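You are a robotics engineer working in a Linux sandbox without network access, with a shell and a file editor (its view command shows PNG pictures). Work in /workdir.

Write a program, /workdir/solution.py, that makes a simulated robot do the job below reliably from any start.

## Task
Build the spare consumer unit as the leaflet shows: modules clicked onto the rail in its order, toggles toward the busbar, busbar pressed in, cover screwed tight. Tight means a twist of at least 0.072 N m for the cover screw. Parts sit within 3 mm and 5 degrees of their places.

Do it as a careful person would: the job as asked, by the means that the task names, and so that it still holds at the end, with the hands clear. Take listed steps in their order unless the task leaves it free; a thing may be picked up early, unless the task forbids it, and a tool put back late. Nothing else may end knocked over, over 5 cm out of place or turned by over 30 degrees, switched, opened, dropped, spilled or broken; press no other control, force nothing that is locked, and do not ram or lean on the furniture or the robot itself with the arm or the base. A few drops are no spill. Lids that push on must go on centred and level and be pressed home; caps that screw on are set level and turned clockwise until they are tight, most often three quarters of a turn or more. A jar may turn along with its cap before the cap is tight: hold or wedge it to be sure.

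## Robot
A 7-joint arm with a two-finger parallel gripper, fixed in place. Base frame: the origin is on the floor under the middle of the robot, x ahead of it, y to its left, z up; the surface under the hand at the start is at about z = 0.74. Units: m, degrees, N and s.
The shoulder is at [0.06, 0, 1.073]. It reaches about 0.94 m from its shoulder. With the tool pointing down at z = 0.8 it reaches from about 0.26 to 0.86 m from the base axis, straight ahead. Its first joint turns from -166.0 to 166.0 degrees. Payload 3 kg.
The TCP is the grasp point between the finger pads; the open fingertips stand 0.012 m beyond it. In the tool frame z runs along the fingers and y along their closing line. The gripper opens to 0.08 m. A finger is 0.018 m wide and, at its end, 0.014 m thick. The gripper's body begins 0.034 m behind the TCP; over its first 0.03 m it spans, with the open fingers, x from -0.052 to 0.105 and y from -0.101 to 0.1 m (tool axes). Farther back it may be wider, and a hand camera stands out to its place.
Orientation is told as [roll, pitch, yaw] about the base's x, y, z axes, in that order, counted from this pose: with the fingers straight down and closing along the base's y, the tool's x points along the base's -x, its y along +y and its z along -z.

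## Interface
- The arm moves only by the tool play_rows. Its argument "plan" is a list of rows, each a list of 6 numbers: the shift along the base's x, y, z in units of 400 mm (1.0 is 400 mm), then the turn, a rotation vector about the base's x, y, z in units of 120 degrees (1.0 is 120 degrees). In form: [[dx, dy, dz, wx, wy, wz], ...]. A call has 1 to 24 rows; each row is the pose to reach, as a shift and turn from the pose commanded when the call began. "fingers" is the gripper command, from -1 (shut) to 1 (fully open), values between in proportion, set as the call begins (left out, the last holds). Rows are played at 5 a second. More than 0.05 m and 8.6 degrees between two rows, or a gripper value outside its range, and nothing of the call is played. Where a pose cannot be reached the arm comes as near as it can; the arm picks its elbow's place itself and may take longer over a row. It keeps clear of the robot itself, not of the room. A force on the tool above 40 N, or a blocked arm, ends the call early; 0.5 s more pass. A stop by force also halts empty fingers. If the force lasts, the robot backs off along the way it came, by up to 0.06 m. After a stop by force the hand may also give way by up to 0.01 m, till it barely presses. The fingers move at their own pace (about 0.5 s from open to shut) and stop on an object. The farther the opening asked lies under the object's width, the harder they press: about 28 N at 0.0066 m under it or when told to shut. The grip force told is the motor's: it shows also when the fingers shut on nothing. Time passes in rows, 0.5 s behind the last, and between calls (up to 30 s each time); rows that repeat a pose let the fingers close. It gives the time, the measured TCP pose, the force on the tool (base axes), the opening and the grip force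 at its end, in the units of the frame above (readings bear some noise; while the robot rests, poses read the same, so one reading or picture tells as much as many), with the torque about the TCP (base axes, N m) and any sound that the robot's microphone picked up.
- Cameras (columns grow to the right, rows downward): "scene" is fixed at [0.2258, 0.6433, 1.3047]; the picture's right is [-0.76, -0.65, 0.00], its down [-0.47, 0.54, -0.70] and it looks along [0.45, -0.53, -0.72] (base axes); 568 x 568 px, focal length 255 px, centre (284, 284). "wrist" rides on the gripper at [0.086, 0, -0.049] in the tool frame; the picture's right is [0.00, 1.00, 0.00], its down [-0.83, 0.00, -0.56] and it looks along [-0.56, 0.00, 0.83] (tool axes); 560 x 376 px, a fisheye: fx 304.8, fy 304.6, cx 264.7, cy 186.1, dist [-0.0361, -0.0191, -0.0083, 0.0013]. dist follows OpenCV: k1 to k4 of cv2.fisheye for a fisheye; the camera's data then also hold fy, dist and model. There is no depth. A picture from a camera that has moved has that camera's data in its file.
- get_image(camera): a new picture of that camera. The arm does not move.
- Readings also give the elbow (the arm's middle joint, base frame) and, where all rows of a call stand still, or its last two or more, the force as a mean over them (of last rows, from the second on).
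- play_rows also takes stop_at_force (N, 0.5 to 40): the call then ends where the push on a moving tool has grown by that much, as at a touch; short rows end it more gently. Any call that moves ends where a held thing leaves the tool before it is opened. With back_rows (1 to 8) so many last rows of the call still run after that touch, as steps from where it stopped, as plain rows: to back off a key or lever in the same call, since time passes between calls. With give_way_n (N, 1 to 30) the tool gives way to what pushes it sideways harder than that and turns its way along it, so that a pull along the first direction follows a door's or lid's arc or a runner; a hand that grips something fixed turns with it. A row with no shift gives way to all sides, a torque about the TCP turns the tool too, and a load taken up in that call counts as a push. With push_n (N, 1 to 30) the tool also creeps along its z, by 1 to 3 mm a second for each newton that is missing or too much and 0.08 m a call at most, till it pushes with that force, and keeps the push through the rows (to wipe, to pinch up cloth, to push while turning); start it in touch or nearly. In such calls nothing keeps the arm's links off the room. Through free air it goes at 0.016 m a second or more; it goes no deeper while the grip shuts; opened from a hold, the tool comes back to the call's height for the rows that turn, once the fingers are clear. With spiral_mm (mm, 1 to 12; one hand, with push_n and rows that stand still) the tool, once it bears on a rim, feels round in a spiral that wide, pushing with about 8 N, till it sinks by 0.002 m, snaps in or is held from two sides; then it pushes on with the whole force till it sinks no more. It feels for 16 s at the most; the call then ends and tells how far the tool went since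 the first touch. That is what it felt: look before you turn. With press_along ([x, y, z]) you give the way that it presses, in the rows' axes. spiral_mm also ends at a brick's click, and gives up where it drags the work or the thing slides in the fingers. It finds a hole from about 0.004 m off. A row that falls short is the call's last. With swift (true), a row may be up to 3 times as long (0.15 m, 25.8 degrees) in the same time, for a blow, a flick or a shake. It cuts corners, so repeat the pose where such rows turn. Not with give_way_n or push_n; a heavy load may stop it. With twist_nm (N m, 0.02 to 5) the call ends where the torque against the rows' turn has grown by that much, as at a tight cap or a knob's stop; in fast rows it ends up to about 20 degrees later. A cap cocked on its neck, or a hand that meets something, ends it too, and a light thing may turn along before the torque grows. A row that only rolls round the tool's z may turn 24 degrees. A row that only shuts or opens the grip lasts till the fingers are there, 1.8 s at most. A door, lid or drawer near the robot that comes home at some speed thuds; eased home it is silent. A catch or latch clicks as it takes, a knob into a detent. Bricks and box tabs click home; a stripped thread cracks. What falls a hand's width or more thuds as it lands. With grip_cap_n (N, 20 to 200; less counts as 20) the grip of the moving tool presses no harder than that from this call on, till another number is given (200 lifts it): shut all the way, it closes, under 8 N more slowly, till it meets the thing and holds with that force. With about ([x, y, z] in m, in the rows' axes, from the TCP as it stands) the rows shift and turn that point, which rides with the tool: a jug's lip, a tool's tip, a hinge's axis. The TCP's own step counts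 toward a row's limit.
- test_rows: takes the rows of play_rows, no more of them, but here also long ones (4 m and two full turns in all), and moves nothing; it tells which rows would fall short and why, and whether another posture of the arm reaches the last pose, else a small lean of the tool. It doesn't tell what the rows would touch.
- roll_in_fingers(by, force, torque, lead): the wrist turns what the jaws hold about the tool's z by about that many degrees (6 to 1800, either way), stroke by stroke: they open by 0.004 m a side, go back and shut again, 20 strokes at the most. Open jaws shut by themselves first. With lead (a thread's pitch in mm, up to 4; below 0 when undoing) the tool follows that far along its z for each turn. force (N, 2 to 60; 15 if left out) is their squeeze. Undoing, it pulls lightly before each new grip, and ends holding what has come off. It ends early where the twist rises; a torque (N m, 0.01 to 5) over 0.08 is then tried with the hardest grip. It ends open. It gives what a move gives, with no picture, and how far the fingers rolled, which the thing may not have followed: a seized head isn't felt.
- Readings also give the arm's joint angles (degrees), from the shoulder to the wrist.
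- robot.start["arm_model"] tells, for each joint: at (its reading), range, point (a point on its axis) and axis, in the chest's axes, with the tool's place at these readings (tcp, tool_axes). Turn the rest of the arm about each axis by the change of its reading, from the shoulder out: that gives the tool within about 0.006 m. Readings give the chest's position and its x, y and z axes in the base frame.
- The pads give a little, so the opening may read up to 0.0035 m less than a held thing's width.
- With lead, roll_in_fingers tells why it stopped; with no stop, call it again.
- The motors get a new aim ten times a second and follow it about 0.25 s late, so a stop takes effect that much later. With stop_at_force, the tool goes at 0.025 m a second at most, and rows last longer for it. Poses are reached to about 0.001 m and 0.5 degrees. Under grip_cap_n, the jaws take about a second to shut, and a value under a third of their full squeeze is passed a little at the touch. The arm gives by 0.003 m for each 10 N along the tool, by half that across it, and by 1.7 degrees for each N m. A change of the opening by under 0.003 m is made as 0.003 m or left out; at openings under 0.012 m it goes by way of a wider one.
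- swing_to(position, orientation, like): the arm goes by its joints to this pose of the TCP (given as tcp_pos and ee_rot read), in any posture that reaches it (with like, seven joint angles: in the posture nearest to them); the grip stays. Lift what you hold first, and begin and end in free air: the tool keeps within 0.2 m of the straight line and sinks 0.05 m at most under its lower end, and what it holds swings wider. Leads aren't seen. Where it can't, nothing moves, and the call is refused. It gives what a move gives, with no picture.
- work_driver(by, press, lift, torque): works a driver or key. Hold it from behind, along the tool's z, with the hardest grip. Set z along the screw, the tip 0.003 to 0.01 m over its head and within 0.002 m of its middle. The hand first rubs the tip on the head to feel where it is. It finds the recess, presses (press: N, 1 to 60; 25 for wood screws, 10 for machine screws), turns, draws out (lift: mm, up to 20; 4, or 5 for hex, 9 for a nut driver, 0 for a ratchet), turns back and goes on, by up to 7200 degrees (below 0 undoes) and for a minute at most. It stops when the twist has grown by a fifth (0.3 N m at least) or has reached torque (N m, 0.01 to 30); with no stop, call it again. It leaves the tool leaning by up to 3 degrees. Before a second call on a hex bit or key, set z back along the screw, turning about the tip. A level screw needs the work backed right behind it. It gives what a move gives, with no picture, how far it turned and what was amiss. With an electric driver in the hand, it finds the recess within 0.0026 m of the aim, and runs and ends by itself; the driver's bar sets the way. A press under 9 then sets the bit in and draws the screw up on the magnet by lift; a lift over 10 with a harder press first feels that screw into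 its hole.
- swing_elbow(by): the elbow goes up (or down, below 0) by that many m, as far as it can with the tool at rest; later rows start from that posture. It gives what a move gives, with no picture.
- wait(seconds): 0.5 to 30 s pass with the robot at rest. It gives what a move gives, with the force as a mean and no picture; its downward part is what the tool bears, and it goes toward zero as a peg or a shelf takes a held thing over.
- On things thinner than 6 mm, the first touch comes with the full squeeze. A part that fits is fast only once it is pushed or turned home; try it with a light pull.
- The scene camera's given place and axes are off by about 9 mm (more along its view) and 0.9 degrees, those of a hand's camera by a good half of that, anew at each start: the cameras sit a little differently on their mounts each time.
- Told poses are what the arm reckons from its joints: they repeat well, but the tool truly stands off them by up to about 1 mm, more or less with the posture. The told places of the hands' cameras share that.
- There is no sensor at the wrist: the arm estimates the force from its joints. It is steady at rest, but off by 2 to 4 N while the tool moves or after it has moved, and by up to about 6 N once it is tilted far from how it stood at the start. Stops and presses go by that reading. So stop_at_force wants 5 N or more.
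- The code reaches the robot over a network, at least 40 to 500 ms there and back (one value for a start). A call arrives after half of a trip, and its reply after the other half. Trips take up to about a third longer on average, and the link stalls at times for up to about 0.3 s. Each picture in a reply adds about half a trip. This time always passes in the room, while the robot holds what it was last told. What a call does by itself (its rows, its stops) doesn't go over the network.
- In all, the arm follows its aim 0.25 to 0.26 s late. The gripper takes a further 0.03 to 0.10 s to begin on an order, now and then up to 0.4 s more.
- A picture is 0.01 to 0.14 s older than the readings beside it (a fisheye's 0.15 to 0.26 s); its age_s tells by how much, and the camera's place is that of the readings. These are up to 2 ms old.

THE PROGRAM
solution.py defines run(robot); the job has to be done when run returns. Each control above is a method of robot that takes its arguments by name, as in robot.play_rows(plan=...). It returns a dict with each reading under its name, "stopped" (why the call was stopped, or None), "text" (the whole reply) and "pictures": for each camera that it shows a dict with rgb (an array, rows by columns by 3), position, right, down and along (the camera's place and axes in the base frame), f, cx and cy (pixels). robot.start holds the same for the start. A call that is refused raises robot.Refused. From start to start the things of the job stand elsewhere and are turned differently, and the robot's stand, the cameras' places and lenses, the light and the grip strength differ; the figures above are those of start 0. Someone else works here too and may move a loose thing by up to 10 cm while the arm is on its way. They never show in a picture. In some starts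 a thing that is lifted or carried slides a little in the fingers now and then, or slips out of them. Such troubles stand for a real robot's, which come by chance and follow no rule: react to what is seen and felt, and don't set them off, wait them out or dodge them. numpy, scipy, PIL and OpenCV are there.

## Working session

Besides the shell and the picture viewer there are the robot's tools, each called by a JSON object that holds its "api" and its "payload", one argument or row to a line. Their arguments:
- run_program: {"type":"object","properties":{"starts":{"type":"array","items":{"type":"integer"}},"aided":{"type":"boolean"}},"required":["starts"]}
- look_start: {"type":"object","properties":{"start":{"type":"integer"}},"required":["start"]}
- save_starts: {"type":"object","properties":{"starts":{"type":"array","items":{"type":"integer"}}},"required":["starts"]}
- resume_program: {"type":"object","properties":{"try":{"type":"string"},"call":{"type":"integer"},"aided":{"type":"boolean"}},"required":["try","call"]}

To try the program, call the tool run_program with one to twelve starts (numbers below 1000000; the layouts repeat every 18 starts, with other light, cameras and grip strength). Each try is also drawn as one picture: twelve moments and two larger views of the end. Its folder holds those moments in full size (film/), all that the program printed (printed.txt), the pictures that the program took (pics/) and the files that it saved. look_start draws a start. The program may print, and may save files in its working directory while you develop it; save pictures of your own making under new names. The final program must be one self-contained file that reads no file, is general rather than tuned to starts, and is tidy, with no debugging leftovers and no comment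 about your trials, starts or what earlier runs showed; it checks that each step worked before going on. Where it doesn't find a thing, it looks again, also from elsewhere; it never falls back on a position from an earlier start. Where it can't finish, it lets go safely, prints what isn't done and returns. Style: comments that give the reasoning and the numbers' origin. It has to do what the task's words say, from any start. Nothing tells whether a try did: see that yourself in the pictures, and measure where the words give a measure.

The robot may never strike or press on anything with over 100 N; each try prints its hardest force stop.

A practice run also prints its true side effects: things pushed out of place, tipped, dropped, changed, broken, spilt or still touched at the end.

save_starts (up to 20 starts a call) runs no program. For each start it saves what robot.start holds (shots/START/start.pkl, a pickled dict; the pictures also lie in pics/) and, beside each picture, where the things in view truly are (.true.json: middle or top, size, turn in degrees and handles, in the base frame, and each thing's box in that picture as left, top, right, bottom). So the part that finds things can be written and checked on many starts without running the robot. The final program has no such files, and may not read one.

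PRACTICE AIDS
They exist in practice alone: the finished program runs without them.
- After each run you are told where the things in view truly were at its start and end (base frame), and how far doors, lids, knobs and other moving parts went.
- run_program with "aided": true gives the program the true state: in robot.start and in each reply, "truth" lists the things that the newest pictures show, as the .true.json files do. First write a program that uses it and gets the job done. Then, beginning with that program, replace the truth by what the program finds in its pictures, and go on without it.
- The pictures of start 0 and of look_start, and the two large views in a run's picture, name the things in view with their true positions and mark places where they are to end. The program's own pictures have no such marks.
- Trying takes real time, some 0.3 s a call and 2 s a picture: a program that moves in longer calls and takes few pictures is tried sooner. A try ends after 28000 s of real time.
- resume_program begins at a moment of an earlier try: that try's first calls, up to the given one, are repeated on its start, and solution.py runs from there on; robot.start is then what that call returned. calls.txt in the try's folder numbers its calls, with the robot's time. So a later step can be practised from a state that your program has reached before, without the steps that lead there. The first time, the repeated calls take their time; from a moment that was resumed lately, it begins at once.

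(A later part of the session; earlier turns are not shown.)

View /workdir/pics/a.png

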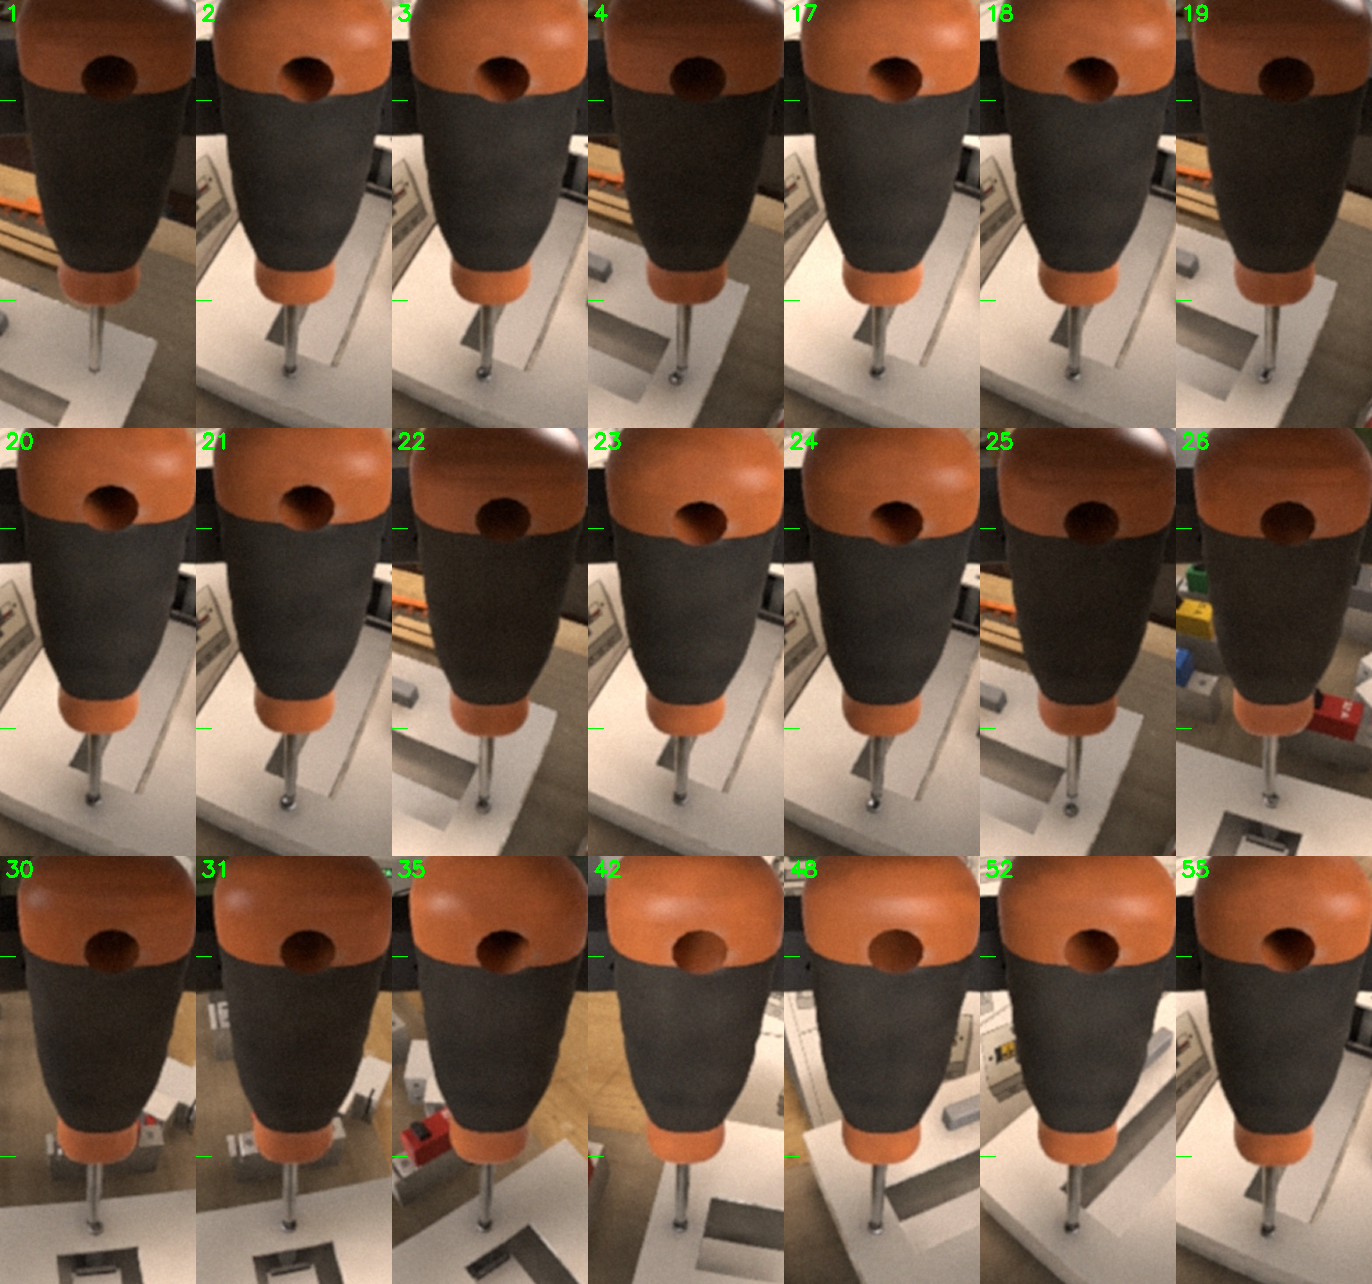

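```bash
cd /workdir; wc -l src/*.py dev/*.py; cat build.sh; cat o; cat src/a_geom.py
```

```text
   296 src/a_geom.py
   181 src/b_arm.py
   245 src/c_sight.py
   253 src/d_find.py
   262 src/e_plan.py
   240 src/f_bench.py
   192 src/g_hand.py
   114 src/h_job.py
    20 dev/d1.py
    11 dev/d2.py
    10 dev/d3.py
    16 dev/d4.py
    20 dev/d5.py
    14 dev/d6.py
    18 dev/f1.py
    33 dev/f2.py
    17 dev/f3.py
    16 dev/g1.py
    13 dev/g2.py
    29 dev/g3.py
    16 dev/g4.py
    46 dev/g5.py
    30 dev/g6.py
   149 dev/geo.py
    86 dev/hooks.py
     8 dev/i1.py
    11 dev/l1.py
    13 dev/m1.py
    61 dev/off.py
    20 dev/p1.py
    13 dev/p2.py
    12 dev/p3.py
    12 dev/s1.py
     8 dev/s2.py
    13 dev/s3.py
    17 dev/t1.py
    49 dev/t10.py
    13 dev/t11.py
    36 dev/t2.py
    31 dev/t3.py
    12 dev/t4.py
    19 dev/t5.py
    13 dev/t6.py
    22 dev/t7.py
    18 dev/t8.py
    29 dev/t9.py
     8 dev/v1.py
    12 dev/v2.py
     9 dev/v3.py
    14 dev/vw.py
    43 dev/xlib.py
  2843 total
#!/bin/bash
cd /workdir; cat src/[a-z]_*.py "$@" > solution.py; python3 -c "import ast;ast.parse(open('solution.py').read())"
#!/bin/bash
cd /workdir/dev; PYTHONPATH=/workdir/dev:$PYTHONPATH python3 "$@"
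"""Builds the spare consumer unit: nine modules, the busbar, the cover and its two screws.

The parts are known by their shapes. The hand camera finds each one, the shape's edges are
fitted to the pictures, and every grip is planned against all the shapes found so far.

Lengths are in metres unless a table says mm. Poses are 4x4 matrices in the robot's base
frame. The "board frame" stands on the board under the middle of the unit, with x toward
the terminal strips, y to the left along the rail and z up.
"""
import collections
import functools
import itertools

import cv2
import numpy as np
from scipy.optimize import least_squares
from scipy.spatial.transform import Rotation

MM = 0.001
X, Y, Z = np.eye(3)


class Trouble(Exception):
    """A step went wrong in a way that a fresh look and another go may mend."""


class NoWay(Trouble):
    """The arm can't get to a pose; it hasn't moved."""


# ---------------------------------------------------------------------------- poses

def pose(at=(0, 0, 0), rotation=None):
    result = np.eye(4)
    result[:3, 3] = at
    if rotation is not None:
        result[:3, :3] = rotation
    return result


def shift(x=0.0, y=0.0, z=0.0):
    return pose((x, y, z))


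def turn(axis, degrees):
    return pose(rotation=cv2.Rodrigues(np.radians(degrees) * np.asarray(axis, float))[0])


def inverse(m):
    return pose(-m[:3, :3].T @ m[:3, 3], m[:3, :3].T)


def carry(m, points):
    """Points of the frame m, told in the frame that m is told in."""
    return np.asarray(points) @ m[:3, :3].T + m[:3, 3]


def unit(v):
    return v / np.maximum(np.linalg.norm(v, axis=-1, keepdims=True), 1e-12)


def rotation_between(a, b):
    """The rotation vector (radians, base axes) that turns pose a into pose b."""
    return Rotation.from_matrix(b[:3, :3] @ a[:3, :3].T).as_rotvec()


def gap(a, b):
    """How far two poses are apart: (metres, degrees)."""
    return np.linalg.norm(a[:3, 3] - b[:3, 3]), np.degrees(np.linalg.norm(rotation_between(a, b)))


def nudged(m, step, pivot):
    """m shifted by step[:3] and turned by the rotation vector step[3:] about a point."""
    rotation = cv2.Rodrigues(np.array(step[3:], float))[0]
    return pose(pivot + step[:3] - rotation @ pivot, rotation) @ m


def blend(a, b, part):
    step = np.r_[b[:3, 3] - a[:3, 3], rotation_between(a, b)]
    return nudged(a, step * part, a[:3, 3])


def bearing(v):
    return np.degrees(np.arctan2(v[1], v[0]))


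def wrap(degrees):
    return (degrees + 180) % 360 - 180


FINGERS_DOWN = np.diag([-1.0, 1.0, -1.0, 1.0])


def tool_pose(at, yaw, pitch=0.0):
    """A positive pitch lifts the camera's side of the hand; the closing line stays level."""
    return pose(at) @ turn(Z, yaw) @ turn(Y, pitch) @ FINGERS_DOWN


def tool_yaw(m):
    return bearing(m[:3, 1]) - 90


# ---------------------------------------------------------------------------- shapes

class Shape:
    """A solid of boxes (x0, x1, y0, y1, z0, z1, paint) and of cylinders along z
    (x, y, radius, z0, z1, paint), with drilled holes (x, y, radius, z). All in mm.
    It can rest on level ground when turned about its x by any of the angles in rests."""

    def __init__(self, boxes=(), cylinders=(), holes=(), step=2.5, rests=(0,)):
        self.rests = [turn(X, angle) for angle in rests]
        self.boxes = np.sort(np.array([b[:6] for b in boxes], float).reshape(-1, 3, 2), 2) * MM
        self.cylinders = np.array([c[:5] for c in cylinders], float).reshape(-1, 5) * MM
        self.holes = np.array(holes, float).reshape(-1, 4) * MM
        self.paints = np.array([part[-1] for part in (*boxes, *cylinders)] + ["air"])
        self.step = step * MM
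        round_hulls = [[[x - r, x + r], [y - r, y + r], [z0, z1]]
                       for x, y, r, z0, z1 in self.cylinders]
        self.hulls = np.concatenate([self.boxes, np.reshape(round_hulls, (-1, 3, 2))])
        self.low, self.high = self.hulls[:, :, 0].min(0), self.hulls[:, :, 1].max(0)
        self.middle = (self.low + self.high) / 2
        self.radius = np.linalg.norm(self.high - self.middle)
        self.edges, self.tangents = self._edges()
        self.skin, self.normals, self.skin_paints = self._skin()

    def _spread(self, low, high, step=None):
        count = max(1, int((high - low) / (step or self.step)))
        return low + (np.arange(count) + 0.5) / count * (high - low)

    def _ring(self, radius):
        angles = self._spread(0, 2 * np.pi, min(0.5, self.step / radius))
        return np.stack([np.cos(angles), np.sin(angles), 0 * angles], 1)

    def _distances(self, points):
        """Signed distance of each point to each part."""
        p = points[:, None]
        over = np.maximum(self.boxes[:, :, 0] - p, p - self.boxes[:, :, 1])
        x, y, radius, z0, z1 = self.cylinders.T
        round_over = np.stack([np.hypot(p[..., 0] - x, p[..., 1] - y) - radius,
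                               np.maximum(z0 - p[..., 2], p[..., 2] - z1)], 2)
        return np.hstack([np.linalg.norm(np.maximum(o, 0), axis=2) + np.minimum(o.max(2), 0)
                          for o in (over, round_over)])

    def distance(self, points):
        return self._distances(points).min(1)

    def paint_at(self, points):
        inside = self._distances(points) <= 0
        return self.paints[np.c_[inside, np.ones(len(points), bool)].argmax(1)]

    def _edges(self):
        """Points on the creases and paint borders, with the direction of each."""
        rows = []  # point, and the two directions across its edge
        for box, k in itertools.product(self.boxes, range(3)):
            i, j = (k + 1) % 3, (k + 2) % 3
            for a, b, c in itertools.product(box[i], box[j], self._spread(*box[k])):
                rows.append((np.roll([c, a, b], k), np.eye(3)[i], np.eye(3)[j]))
        for x, y, radius, z0, z1 in self.cylinders:
            rows += [(e * radius + (x, y, z), e, Z) for z in (z0, z1) for e in self._ring(radius)]
        p, a, b = np.array(rows).transpose(1, 0, 2)
        around = np.stack([self.paint_at(p + 0.1 * MM * (s * a + t * b))
                           for s in (1, -1) for t in (1, -1)], 1)
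        air = (around == "air").sum(1)
        kinds = np.array([len(set(row)) for row in around])
        real = (air % 2 == 1) | ((air == 2) & (kinds == 3))
        points, tangents = [p[real]], [np.cross(a, b)[real]]
        for x, y, radius, z in self.holes:
            points.append(self._ring(radius) * radius + (x, y, z))
            tangents.append(np.cross(Z, self._ring(radius)))
        return np.vstack(points), np.vstack(tangents)

    def _skin(self):
        """Points on the faces, with their normals and paints."""
        rows = []
        for box, k, side in itertools.product(self.boxes, range(3), (0, 1)):
            across = [self._spread(*box[(k + n) % 3], 2 * self.step) for n in (1, 2)]
            rows += [(np.roll([box[k, side], a, b], k), np.eye(3)[k] * (2 * side - 1))
                     for a, b in itertools.product(*across)]
        for x, y, radius, z0, z1 in self.cylinders:
            rows += [(e * radius + (x, y, z), e) for e in self._ring(radius)[::2]
                     for z in self._spread(z0, z1, 2 * self.step)]
            rows += [((x, y, z0), -Z), ((x, y, z1), Z)]
        p, n = np.array(rows).transpose(1, 0, 2)
        bare = self.distance(p + 0.1 * MM * n) > 0
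        return p[bare], n[bare], self.paint_at(p[bare] - 0.1 * MM * n[bare])

    def outline(self, eye):
        """The edges, and the contours that the cylinders show to an eye at this place."""
        points, tangents = [self.edges], [self.tangents]
        for x, y, radius, z0, z1 in self.cylinders:
            toward = eye[:2] - (x, y)
            half = np.arccos(min(1.0, radius / np.linalg.norm(toward)))
            z = self._spread(z0, z1)
            for angle in np.arctan2(toward[1], toward[0]) + np.array([half, -half]):
                side = np.array([np.cos(angle), np.sin(angle), 0]) * radius * 1.005 + (x, y, 0)
                points.append(side + z[:, None] * Z)
                tangents.append(np.tile(Z, (len(z), 1)))
        return np.vstack(points), np.vstack(tangents)

    def depth(self, eye, rays):
        """How far each ray from the eye runs before it meets the solid."""
        if len(rays) > 4000:  # in parts, to spare memory
            return np.concatenate([self.depth(eye, part) for part in np.array_split(rays, len(rays) // 2000)])
        rays = np.where(np.abs(rays) < 1e-9, 1e-9, rays)
        a, b = ((self.hulls[:, :, side] - eye) / rays[:, None] for side in (0, 1))
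        near, far = np.minimum(a, b).max(2), np.maximum(a, b).min(2)
        if len(self.cylinders):
            off = eye[:2] - self.cylinders[:, :2]
            qa, qb = (rays[:, :2] ** 2).sum(1)[:, None], rays[:, :2] @ off.T
            root = np.sqrt(np.maximum(qb ** 2 - qa * ((off ** 2).sum(1) - self.cylinders[:, 2] ** 2), 0))
            first = len(self.boxes)
            near[:, first:] = np.maximum(near[:, first:], (-qb - root) / qa)
            far[:, first:] = np.minimum(far[:, first:], (-qb + root) / qa)
        return np.where((near < far) & (near > 0), near, np.inf).min(1)


# The parts' sizes in mm, as measured on the parts themselves.
BOTH = (1, -1)
PITCH = 18 * MM          # of the modules on the rail; a module is 0.5 mm narrower
SEAT = 6.5 * MM          # a clicked module's foot over the board: rail 11.5 less notch 5
POST_Y = 113 * MM        # the threaded posts, and the cover's holes
POST_TOP = 69 * MM
COVER_TOP = 36.7 * MM    # over the cover's skirt; the plate is 3 mm thick
BENCH = -12 * MM         # the board's thickness

BASE = Shape(
    boxes=[(-75, 75, -128, 128, 0, 3.9, "white")]
    + [(72 * s, 75 * s, -128, 128, 3.9, 41.8, "white") for s in BOTH]
    + [(-72, 72, 125 * s, 128 * s, 3.9, 41.8, "white") for s in BOTH]
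    + [(-17, 17, -103, 103, 3.9, 11.3, "steel")]
    + [(-13.8, 13.8, 99.6 * s, 103 * s, 11.3, 21.3, "grey") for s in BOTH]
    + [(54.3, 66.2, 12.2 * s, 95.7 * s, 3.9, 24.6, "green" if s > 0 else "blue") for s in BOTH]
    + [(56, 64, 14 * s, 93.8 * s, 24.6, 32.2, "brass") for s in BOTH],
    cylinders=[(0, 113 * s, 5.95, 3.9, 68.9, "steel") for s in BOTH]
    + [(64 * s, 117 * t, 3.9, 3.9, 68, "steel") for s in BOTH for t in BOTH],
    holes=[(0, 113 * s, 2.6, 68.9) for s in BOTH], step=3.5)

# The board, with its two yellow rims, the busbar's slotted rest and the screws' block.
BOARD = Shape(
    boxes=[(-197.8, 97.8, -430, 430, -12, 0, "board")]
    + [(-197.8, 97.8, 422.8 * s, 430 * s, 0, 7, "yellow") for s in BOTH]
    + [(-150 + 1.6 * s, -150 + 11.9 * s, -49.8, 49.8, 0, 11.8, "wood") for s in BOTH]
    + [(-181.8, -157.8, -250.1, -170.2, 0, 15.7, "wood")],
    holes=[(-169.8, y, 2.75, 15.7) for y in (-233, -187.2)], step=5)

BENCH_TOP = (-0.248, 0.37, -0.6, 0.6)  # x and y, in the board frame

# An A3 sheet on its lower edge, in strips so that its slope shows in a map of heights.
LEAFLET = Shape([(0, 3, -210, 210, z, z + 11, "white") for z in range(0, 297, 11)], step=6)
LEAFLET.rests = [shift(z=5 * MM) @ turn(Y, 30)]

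COVER = Shape(
    boxes=[(23 * s, 78.3 * s, -131.4, 131.4, 33.7, 36.7, "white") for s in BOTH]
    + [(-23, 23, 99.5 * s, 131.4 * s, 33.7, 36.7, "white") for s in BOTH]
    + [(75.5 * s, 78.3 * s, -131.4, 131.4, 0, 33.7, "white") for s in BOTH]
    + [(-75.5, 75.5, 128.5 * s, 131.4 * s, 0, 33.7, "white") for s in BOTH]
    + [(40.3 * s, 51.7 * s, -44.5, 44.5, 36.7, 51.4, "grey") for s in BOTH],
    holes=[(0, 113 * s, 2.85, 36.7) for s in BOTH], step=3.5)

BUSBAR = Shape(
    boxes=[(-4.2, 4.2, -69.8, 69.8, 8.8, 16.8, "orange"), (-4.2, 4.2, -13.9, 13.9, 16.8, 25.8, "orange")]
    + [(-0.8, 0.8, y - 3, y + 3, 0, 8.8, "copper") for y in range(-63, 64, 18)], step=1.5)
BUSBAR.rests = [turn(Y, 90)]

# The screw's origin is the top of its head, the driver's is its tip; z runs to head and butt.
SCREW = Shape(cylinders=[(0, 0, 4.2, -4, 0, "steel"), (0, 0, 2.4, -17.5, -4, "steel")], step=0.7, rests=(82,))
DRIVER = Shape(cylinders=[(0, 0, 2.8, 2, 101, "steel"), (0, 0, 13.7, 101, 125, "orange"),
                          (0, 0, 15, 125, 141, "black"), (0, 0, 16.6, 141, 189, "black"),
                          (0, 0, 16.3, 189, 198, "orange"), (0, 0, 11, 198, 204, "orange")], step=2, rests=(87,))


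def module_shape(units, nose, toggle):
    """A module on its foot, x along its length; slot and toggle are at the end toward -x."""
    half = 9 * units - 0.27
    boxes = [(18 * s, 42 * s, -half, half, 0, 5.2, "white") for s in BOTH]
    boxes += [(-42, 42, -half, half, 5.2, 33, "white"), (-42, -37, -half, half, 33, 44.1, "white"),
              (-34, 42, -half, half, 33, 44.1, "white"), (-22.4, 22.4, -half, half, 44.1, 68, nose)]
    if toggle:
        boxes.append((-15.3, -9.5, 2.7 - half, half - 2.7, 68, 75.3, toggle))
    return Shape(boxes, step=2, rests=(0, 90, -90))


class Thing:
    """A shape and where it is; the pose is None until it has been found."""

    def __init__(self, name, shape, where=None):
        self.name, self.shape, self.pose = name, shape, where

    def placed(self, where):
        return Thing(self.name, self.shape, where)

    @property
    def middle(self):
        return carry(self.pose, self.shape.middle)
```

```bash
cd /workdir; cat src/b_arm.py src/c_sight.py
```

```text
# ---------------------------------------------------------------------------- the arm

def read_pose(reply):
    rotation = Rotation.from_euler("xyz", reply["ee_rot"], degrees=True).as_matrix()
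    return pose(reply["tcp_pos"], rotation) @ FINGERS_DOWN


class Joints:
    """The arm's kinematics from robot.start, to tell beforehand which poses it can reach."""

    def __init__(self, start):
        model = start["arm_model"]
        chest = pose(start["chest position"], np.transpose(start["chest axes"]))
        self.zero = np.radians(model["at"])
        self.axes = unit(np.array(model["axis"]) @ chest[:3, :3].T)
        self.points = carry(chest, model["point"])
        self.tool = chest @ pose(model["tcp"], np.transpose(model["tool_axes"]))
        self.limits = np.array(model["range"], float)
        # The elbow is straight at 27 degrees, where the arm is singular; stay short of that.
        self.limits[3, 0] = 32
        self.limits[2] = (-100, 100)  # the elbow stays up

    def forward(self, angles):
        """For rows of joint angles (radians): the tool's poses, the joints' axes and points."""
        frame = np.tile(np.eye(4), (len(angles), 1, 1))
        axes, points = [], []
        for axis, point, angle in zip(self.axes, self.points, (angles - self.zero).T):
            axes.append(frame[:, :3, :3] @ axis)
            points.append(frame[:, :3, :3] @ point + frame[:, :3, 3])
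            step = np.tile(np.eye(4), (len(angles), 1, 1))
            step[:, :3, :3] = Rotation.from_rotvec(angle[:, None] * axis).as_matrix()
            step[:, :3, 3] = point - step[:, :3, :3] @ point
            frame = frame @ step
        return frame @ self.tool, np.stack(axes, 1), np.stack(points, 1)

    def roll_for(self, goal):
        """The last joint's angle if the arm stood in one upright plane (degrees)."""
        middle = self.limits[6].mean()
        return middle + wrap(bearing(goal[:3, 3] - self.points[0]) - tool_yaw(goal) - middle)

    def solve(self, goals):
        """Elbow-up postures (degrees) for tool poses, and each one's ease: the degrees that
        are left to the nearest joint limit, or -1 where the pose is out of reach."""
        goals = np.array(goals).reshape(-1, 4, 4)
        angles, ease = self._solve(goals, 0, np.array([1, 1, 0.1, 1, 1, 1, 1]))
        ease = np.minimum(ease, np.maximum(110 - np.abs(angles[:, 4]), 8))
        # Where the upright plane won't do, the arm swings its elbow out and bends or flips its
        # wrist. That works, but is never counted as easy.
        for swung in ((0, 0, 0, 0, 0, -50, 0), *((-80 * s, 20, 80 * s, 40, -115 * s, 0, 80 * s) for s in BOTH)):
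            hard = np.flatnonzero(ease < 8)
            if len(hard):
                other, other_ease = self._solve(goals[hard], swung, np.ones(7))
                other_ease = np.minimum(other_ease, 8)
                better = other_ease > ease[hard]
                angles[hard[better]], ease[hard[better]] = other[better], other_ease[better]
        return angles, ease

    def _solve(self, goals, swung, freedom):
        q = np.radians(np.add(swung, [[bearing(g[:3, 3] - self.points[0]), 30, 0, 100, 0, 50, self.roll_for(g)]
                                      for g in goals]))
        low, high = np.radians(self.limits).T
        for _ in range(25):
            tools, axes, points = self.forward(q)
            twist = Rotation.from_matrix(goals[:, :3, :3] @ tools[:, :3, :3].transpose(0, 2, 1))
            miss = np.hstack([goals[:, :3, 3] - tools[:, :3, 3], 0.3 * twist.as_rotvec()])
            jacobian = np.concatenate([np.cross(axes, tools[:, None, :3, 3] - points), 0.3 * axes], 2)
            jacobian *= freedom[:, None]
            gram = jacobian.transpose(0, 2, 1) @ jacobian + 3e-4 * np.eye(6)
            step = (jacobian @ np.linalg.solve(gram, miss[..., None]))[..., 0] * freedom
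            q = np.clip(q + step / np.maximum(1, np.abs(step).max(1, keepdims=True) / 0.4), low, high)
        ease = np.degrees(np.minimum(q - low, high - q).min(1))
        return np.degrees(q), np.where(np.linalg.norm(miss, axis=1) < 1.5 * MM, ease, -1.0)


class Arm:
    """Moves in straight lines. Rows count from the commanded pose, which the robot doesn't
    tell: aim keeps track of it, and is set anew from the reading wherever nothing pushes."""

    def __init__(self, robot):
        self.robot = robot
        self.joints = Joints(robot.start)
        self.heard = collections.Counter()
        self._note(robot.start)
        self.aim = self.pose

    def _note(self, reply):
        self.reply = reply
        self.pose = read_pose(reply)
        self.opening = reply["gripper_width"]
        self.force = np.array(reply.get("mean force", reply["force"]), float)
        self.listen(reply)
        return reply

    def listen(self, reply):
        self.heard.update({sound: str(reply.get("heard", "")).count(sound) for sound in ("snap", "pop")})
        return reply

    @property
    def catches(self):
        """How many push fits hold: each snaps as it takes and pops as it lets go."""
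        return self.heard["snap"] - self.heard["pop"]

    def call(self, control, **arguments):
        """Any control that moves the arm by itself."""
        reply = self._note(getattr(self.robot, control)(**arguments))
        self.aim = self.pose
        return reply

    def _rows(self, goals):
        rows, last = [], np.zeros(3)
        for goal in goals:  # a turn that has passed 180 degrees goes on the same way
            near = rotation_between(self.aim, goal)
            last = min(near, near - 2 * np.pi * unit(near), key=lambda v: np.linalg.norm(v - last))
            rows.append([*((goal[:3, 3] - self.aim[:3, 3]) / 0.4), *(np.degrees(last) / 120)])
        return rows

    def reaches(self, goals):
        try:
            return "every row is in reach" in self.listen(self.robot.test_rows(plan=self._rows(goals)))["text"]
        except self.robot.Refused:
            return False

    def play(self, goals, **options):
        """Plays poses as rows; gives the reason if the robot stopped before the last."""
        for first in range(0, len(goals), 24):
            part = goals[first:first + 24]
            stopped = self._note(self.robot.play_rows(plan=self._rows(part), **options))["stopped"]
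            self.aim = self.pose if stopped else part[-1]
            if stopped:
                return stopped
        return None

    @staticmethod
    def line(start, goal, step, swing=8.0):
        metres, degrees = gap(start, goal)
        count = max(1, int(np.ceil(max(metres / step, degrees / swing))))
        return [blend(start, goal, (k + 1) / count) for k in range(count)]

    def move(self, *goals, step=0.04, swing=8.0, **options):
        """Through free air, by way of the given poses. Anything in the way is trouble."""
        rows = []
        for goal in goals:
            rows += self.line(rows[-1] if rows else self.aim, goal, step, swing)
        stopped = self.play(rows + rows[-1:], **options)
        self.aim = self.pose
        metres, degrees = gap(self.pose, goals[-1])
        if stopped or metres > 5 * MM or degrees > 3:
            raise Trouble(stopped or f"the arm fell {metres / MM:.0f} mm and {degrees:.0f} degrees short")

    def settle(self, goal, **options):
        """A move, with what is left of the arm's 1 mm of tracking error taken out."""
        self.move(goal, **options)
        for _ in range(2):
            metres, degrees = gap(self.pose, goal)
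            if metres > 0.35 * MM or degrees > 0.25:
                self.move(goal)

    def grip(self, opening):
        """Sets the fingers; a row that stands still lasts until they are there."""
        self.play([self.aim] * 2, fingers=float(np.clip(opening / 0.04 - 1, -1, 1)))

    def route(self, goal, height, other_way=False):
        """Poses that lead up to a height, across, and down to the goal. The hand goes round
        the robot, and turns the way that should keep its last joint inside its range."""
        start = self.aim
        a, b = (shift(z=max(0, height - m[2, 3])) @ m for m in (start, goal))
        azimuths = [bearing(m[:3, 3] - self.joints.points[0]) for m in (a, b)]
        spin = (azimuths[1] - azimuths[0]) - (self.joints.roll_for(b) - self.reply["joint angles"][6])
        spin += wrap(tool_yaw(b) - tool_yaw(a) - spin)
        spin -= 360 * np.sign(spin) * other_way
        unspun = pose(b[:3, 3], turn(Z, -spin)[:3, :3] @ b[:3, :3])
        count = max(1, int(np.ceil(max(abs(spin), abs(azimuths[1] - azimuths[0])) / 20)))
        across = []
        for part in np.arange(1, count + 1) / count:
            m = blend(a, unspun, part)
            radius = np.interp(part, (0, 1), [np.hypot(*p[:2, 3]) for p in (a, b)])
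            at = (*(unit(m[:2, 3]) * max(np.hypot(*m[:2, 3]), min(radius, 0.5))), m[2, 3])
            across.append(pose(at, turn(Z, spin * part)[:3, :3] @ m[:3, :3]))
        return [a] + across + [goal]


# ---------------------------------------------------------------------------- pictures

def hand_shape(opening):
    """The fingers and the hand's body as the camera sees them, a little oversize (tool frame)."""
    half = opening / MM / 2
    return [(-10.5, 10.5, s * (half - 1), s * (half + 15), -8, 10.5) for s in BOTH] \
        + [(-12, 12, s * (half + 5), s * (half + 30), -40, -6) for s in BOTH] \
        + [(-34, 34, -104, 104, -104, -34)]


class Boxes(Shape):
    """Bare boxes (mm) that only hide things or stand in the way."""

    def __init__(self, boxes):
        self.boxes = self.hulls = np.sort(np.reshape(boxes, (-1, 3, 2)), 2) * MM
        self.cylinders = np.zeros((0, 5))
        self.low, self.high = self.hulls[:, :, 0].min(0), self.hulls[:, :, 1].max(0)
        self.middle = (self.low + self.high) / 2
        self.radius = np.linalg.norm(self.high - self.middle)


# The paints' log(red / green) and log(blue / green) once the picture is balanced on white.
CHROMAS = {"ground": [(0.08, -0.13), (0.13, -0.27), (0.2, -0.4)], "plain": [(0.01, -0.01), (-0.03, 0.05)],
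           "blue": [(-0.4, 0.5)], "green": [(-0.55, -0.38)], "red": [(0.9, -0.1)],
           "orange": [(0.48, -0.55)], "yellow": [(0.16, -1.0)]}


def paint_maps(rgb, white):
    """For each paint, how likely each pixel is to show it. Shade changes brightness by a
    factor of two, so that counts only for telling white, grey and black apart."""
    log = np.log((rgb + 4) / np.float32(white + 4))
    u, v, bright = log[..., 0] - log[..., 1], log[..., 2] - log[..., 1], log.max(2)
    maps = {}
    for paint, centres in CHROMAS.items():
        spreads = [0.045 + 0.2 * max(0, float(np.hypot(*c)) - 0.2) for c in centres]
        maps[paint] = sum(np.exp(-0.5 * ((u - a) ** 2 + (v - b) ** 2) / s ** 2) / s ** 2
                          for (a, b), s in zip(centres, spreads))
    total = sum(maps.values()) + 0.01
    maps = {paint: like / total for paint, like in maps.items()}

    def above(level):
        return np.clip((bright - level) / 0.4 + 0.5, 0, 1)

    plain = maps["steel"] = maps.pop("plain")
    maps["white"] = plain * above(-1.0)
    maps["grey"] = plain * above(-1.6) * (1 - above(0.0))
    maps["black"] = np.maximum(plain * (1 - above(-0.7)), 1 - above(-1.3))
    return maps


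class Mount:
    """What is learnt of the hand camera: how it truly sits, as a correction to its told
    place (camera frame), and how it renders white."""

    def __init__(self):
        self.error, self.white = np.zeros(6), None

    @property
    def pose(self):
        return nudged(np.eye(4), self.error, np.zeros(3))


class View:
    """One picture of the hand camera, with all that is needed to measure in it."""

    def __init__(self, picture, tool, opening, mount):
        axes = np.transpose([picture[k] for k in ("right", "down", "along")])
        self.told = pose(picture["position"], Rotation.from_matrix(axes).as_matrix())
        self.mount, self.tool = mount, tool
        self.hand = Thing("hand", Boxes(hand_shape(opening)), tool)
        self.focus = np.array([picture["f"], picture["fy"]])
        self.centre = np.array([picture["cx"], picture["cy"]])
        self.lens = np.r_[np.array(picture["dist"])[::-1], 1.0]
        self.rgb = cv2.GaussianBlur(np.float32(picture["rgb"]), (0, 0), 0.7)
        # In 64ths of a grey level for each pixel; small types keep many views light.
        self.slopes = [np.int16(8 * cv2.Sobel(self.rgb, cv2.CV_32F, *d)) for d in ((1, 0), (0, 1))]

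    @property
    def pose(self):
        return self.told @ self.mount.pose

    def paints(self):
        white = self.mount.white
        if white is None:  # the unit, its cover or the leaflet is then the brightest thing
            pixels = self.rgb[self.rgb.max(2) < 248]
            white = np.median(pixels[pixels[:, 2] >= np.percentile(pixels[:, 2], 96)], 0)
        return {paint: np.uint8(255 * like) for paint, like in paint_maps(self.rgb, white).items()}

    def paint(self, paint, pixels):
        return self.sample(self.paints[paint], pixels) / np.float32(255)

    def warmth(self):
        return np.log((self.rgb[..., 0] + 4) / (self.rgb[..., 2] + 4))

    def distances(self, paint):
        """For each pixel, how many pixels away the paint shows."""
        return cv2.distanceTransform(np.uint8(self.paints[paint] < 100), cv2.DIST_L2, 5)

    def project(self, points):
        """Pixels of points in the base frame (cv2.fisheye's model)."""
        p = carry(inverse(self.pose), points)
        off_axis = np.hypot(p[..., 0], p[..., 1]) + 1e-12
        angle = np.minimum(np.arctan2(off_axis, p[..., 2]), 1.15)
        return p[..., :2] * (angle * np.polyval(self.lens, angle ** 2) / off_axis)[..., None] \
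            * self.focus + self.centre

    def rays(self, pixels):
        flat = (np.asarray(pixels) - self.centre) / self.focus
        bent = np.linalg.norm(flat, axis=-1, keepdims=True)
        angle = bent
        for _ in range(6):
            angle = np.minimum(bent / np.polyval(self.lens, angle ** 2), 1.15)
        return np.concatenate([unit(flat) * np.sin(angle), np.cos(angle)], -1) @ self.pose[:3, :3].T

    def on_level(self, pixels, height):
        eye, rays = self.pose[:3, 3], self.rays(pixels)
        return eye + rays * ((height - eye[2]) / np.minimum(rays[..., 2:], -0.05))

    def sees(self, points, things=()):
        """Which points are in the picture's usable part and hidden by none of the things."""
        camera = self.pose
        eye = camera[:3, 3]
        ranges = np.linalg.norm(points - eye, axis=1)
        rays = (points - eye) / ranges[:, None]
        pixels = self.project(points)
        # The lens's image circle ends a little beyond 52 degrees off its axis.
        seen = (rays @ camera[:3, 2] > 0.615) & (pixels > 3).all(1) \
            & (pixels < np.array(self.rgb.shape[1::-1]) - 4).all(1)
        for thing in (self.hand, *things):
            toward = thing.middle - eye
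            along = np.clip(rays @ toward, 0, ranges)
            near = seen & (np.linalg.norm(rays * along[:, None] - toward, axis=1) < thing.shape.radius)
            if near.any():
                depth = thing.shape.depth(carry(inverse(thing.pose), eye), rays[near] @ thing.pose[:3, :3])
                seen[near] = depth > ranges[near] - 0.4 * MM
        return seen

    def sample(self, image, pixels):
        flat = np.float32(pixels).reshape(-1, 2)
        if not len(flat):
            return np.zeros(pixels.shape[:-1] + image.shape[2:], np.float32)
        padded = np.resize(flat, (-(-len(flat) // 1024), 1024, 2))  # remap limits each side's length
        values = cv2.remap(image, padded, None, cv2.INTER_LINEAR, borderMode=cv2.BORDER_REPLICATE)
        return values.reshape(-1, *image.shape[2:])[:len(flat)].reshape(*pixels.shape[:-1], *image.shape[2:])

    def outline(self, thing, others):
        """The thing's edge points that this picture shows: points, pixels and pixel normals."""
        points, tangents = thing.shape.outline(carry(inverse(thing.pose), self.pose[:3, 3]))
        points, tangents = carry(thing.pose, points), tangents @ thing.pose[:3, :3].T
        seen = self.sees(points, (thing, *others))
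        points, pixels = points[seen], self.project(points[seen])
        along = unit(self.project(points + 0.1 * MM * tangents[seen]) - pixels)
        return points, pixels, along[:, ::-1] * (1, -1)

    def faces(self, thing, others):
        """Points on the thing's faces that the picture shows well, and their paints."""
        points = carry(thing.pose, thing.shape.skin)
        facing = (unit(self.pose[:3, 3] - points) * (thing.shape.normals @ thing.pose[:3, :3].T)).sum(1) > 0.4
        facing[facing] = self.sees(points[facing], (thing, *others))
        return points[facing], thing.shape.skin_paints[facing]

    def contrast(self, pixels, normals):
        """The colour's slope across each normal; zero where the slope runs another way."""
        gx, gy = (self.sample(slope, pixels) / np.float32(64) for slope in self.slopes)
        nx, ny = normals[..., :1], normals[..., 1:]
        across = np.sqrt(((gx * nx + gy * ny) ** 2).mean(-1))
        along = np.sqrt(((gy * nx - gx * ny) ** 2).mean(-1))
        return np.where(along < 0.7 * across, across, 0)

    def nearest_edges(self, pixels, normals, reach):
        """For each point, the pixels along its normal to the likeliest edge, and a weight."""
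        offsets = np.arange(-reach - 0.7, reach + 0.71, 0.7)
        profile = self.contrast(pixels[:, None] + offsets[:, None] * normals[:, None], normals[:, None])
        left, peak, right = profile[:, :-2], profile[:, 1:-1], profile[:, 2:]
        # The pictures' grain makes slopes of up to about 1.5 grey levels a pixel.
        merit = np.sqrt(peak) * np.exp(-1.5 * (offsets[1:-1] / reach) ** 2) \
            * ((peak >= left) & (peak > right) & (peak > 1.5))
        best = (np.arange(len(pixels)), merit.argmax(1))
        a, b, c = left[best], peak[best], right[best]
        fraction = np.where(a * c > 0, 0.5 * (a - c) / np.minimum(a - 2 * b + c, -1e-6), 0)
        return offsets[1:-1][best[1]] + 0.7 * fraction, np.minimum(b / 8, 1) * (merit[best] > 0)


# How far a fit may move a thing at a time: x, y, z, then the turns about them (radians).
FREE = np.array([0.005, 0.005, 0.005, 0.1, 0.1, 0.1])
LEVEL = np.array([0.005, 0.005, 0.005, 1e-6, 1e-6, 0.1])
RESTING = np.array([0.005, 0.005, 1e-6, 1e-6, 1e-6, 0.1])
# The hand camera is off its told place by about 5 mm and half a degree.
MOUNT_SPREAD = np.array([0.005] * 3 + [0.01] * 3)


def fit(things, views, others=(), reaches=(5, 3, 2, 1.5), give=FREE, axes=np.eye(3), mount=None):
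    """Moves the things as one, and the camera's mount if given, until their edges lie on
    those of the pictures; reaches are the pixels within which each round seeks an edge, and
    give is told along the axes. Gives the share of the edges in sight that were found."""
    for reach in reaches:
        pivot = things[0].middle
        rows, misses, weights = [np.zeros((0, 12))], [np.zeros(0)], [np.zeros(0)]
        for view, thing in itertools.product(views, things):
            points, pixels, normals = view.outline(thing, [t for t in (*things, *others) if t is not thing])
            if len(points) < 3:
                continue
            miss, weight = view.nearest_edges(pixels, normals, reach)
            slope = np.stack([((view.project(points + 1e-5 * e) - pixels) * normals).sum(1) / 1e-5
                              for e in np.eye(3)], 1)
            camera = view.pose
            rows.append(np.hstack([slope @ axes, np.cross(points - pivot, slope) @ axes, -slope @ camera[:3, :3],
                                   -np.cross(points - camera[:3, 3], slope) @ camera[:3, :3]]))
            misses.append(miss)
            weights.append(weight)
        rows, misses, weights = np.vstack(rows), np.concatenate(misses), np.concatenate(weights)
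        if np.count_nonzero(weights) < 10:
            return 0.0
        prior = np.r_[give, MOUNT_SPREAD if mount else np.full(6, 1e-9)] ** -2.0
        pull = prior * np.r_[np.zeros(6), mount.error if mount else np.zeros(6)]
        step = np.zeros(12)
        for k in range(8):  # Cauchy weights, narrowing from the reach to 0.4 pixels
            w = weights / (1 + ((misses - rows @ step) / max(0.4, reach / (1 + k))) ** 2)
            step = np.linalg.solve(rows.T @ (rows * w[:, None]) + np.diag(prior), rows.T @ (w * misses) - pull)
        for thing in things:
            thing.pose = nudged(thing.pose, np.r_[axes @ step[:3], axes @ step[3:6]], pivot)
        if mount:
            mount.error = mount.error + step[6:]
    return float(np.mean((weights > 0) & (np.abs(misses - rows @ step) < 0.8)))


def slide(thing, views, others, shifts):
    """Shifts the thing by whichever of the shifts lays its edges on the most contrast."""
    merit = np.zeros(len(shifts))
    for view in views:
        points, _, normals = view.outline(thing, others)
        if len(points):
            every = 1 + len(points) // 300
            pixels = view.project(points[::every] + shifts[:, None])
            merit += np.minimum(view.contrast(pixels, normals[::every]), 8).sum(1) * every
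    thing.pose = pose(shifts[merit.argmax()]) @ thing.pose


def grid(reach, step, a=X, b=Y):
    line = np.arange(-round(reach / step), round(reach / step) + 1) * step
    return (line[:, None, None] * a + line[:, None] * b).reshape(-1, 3)
```

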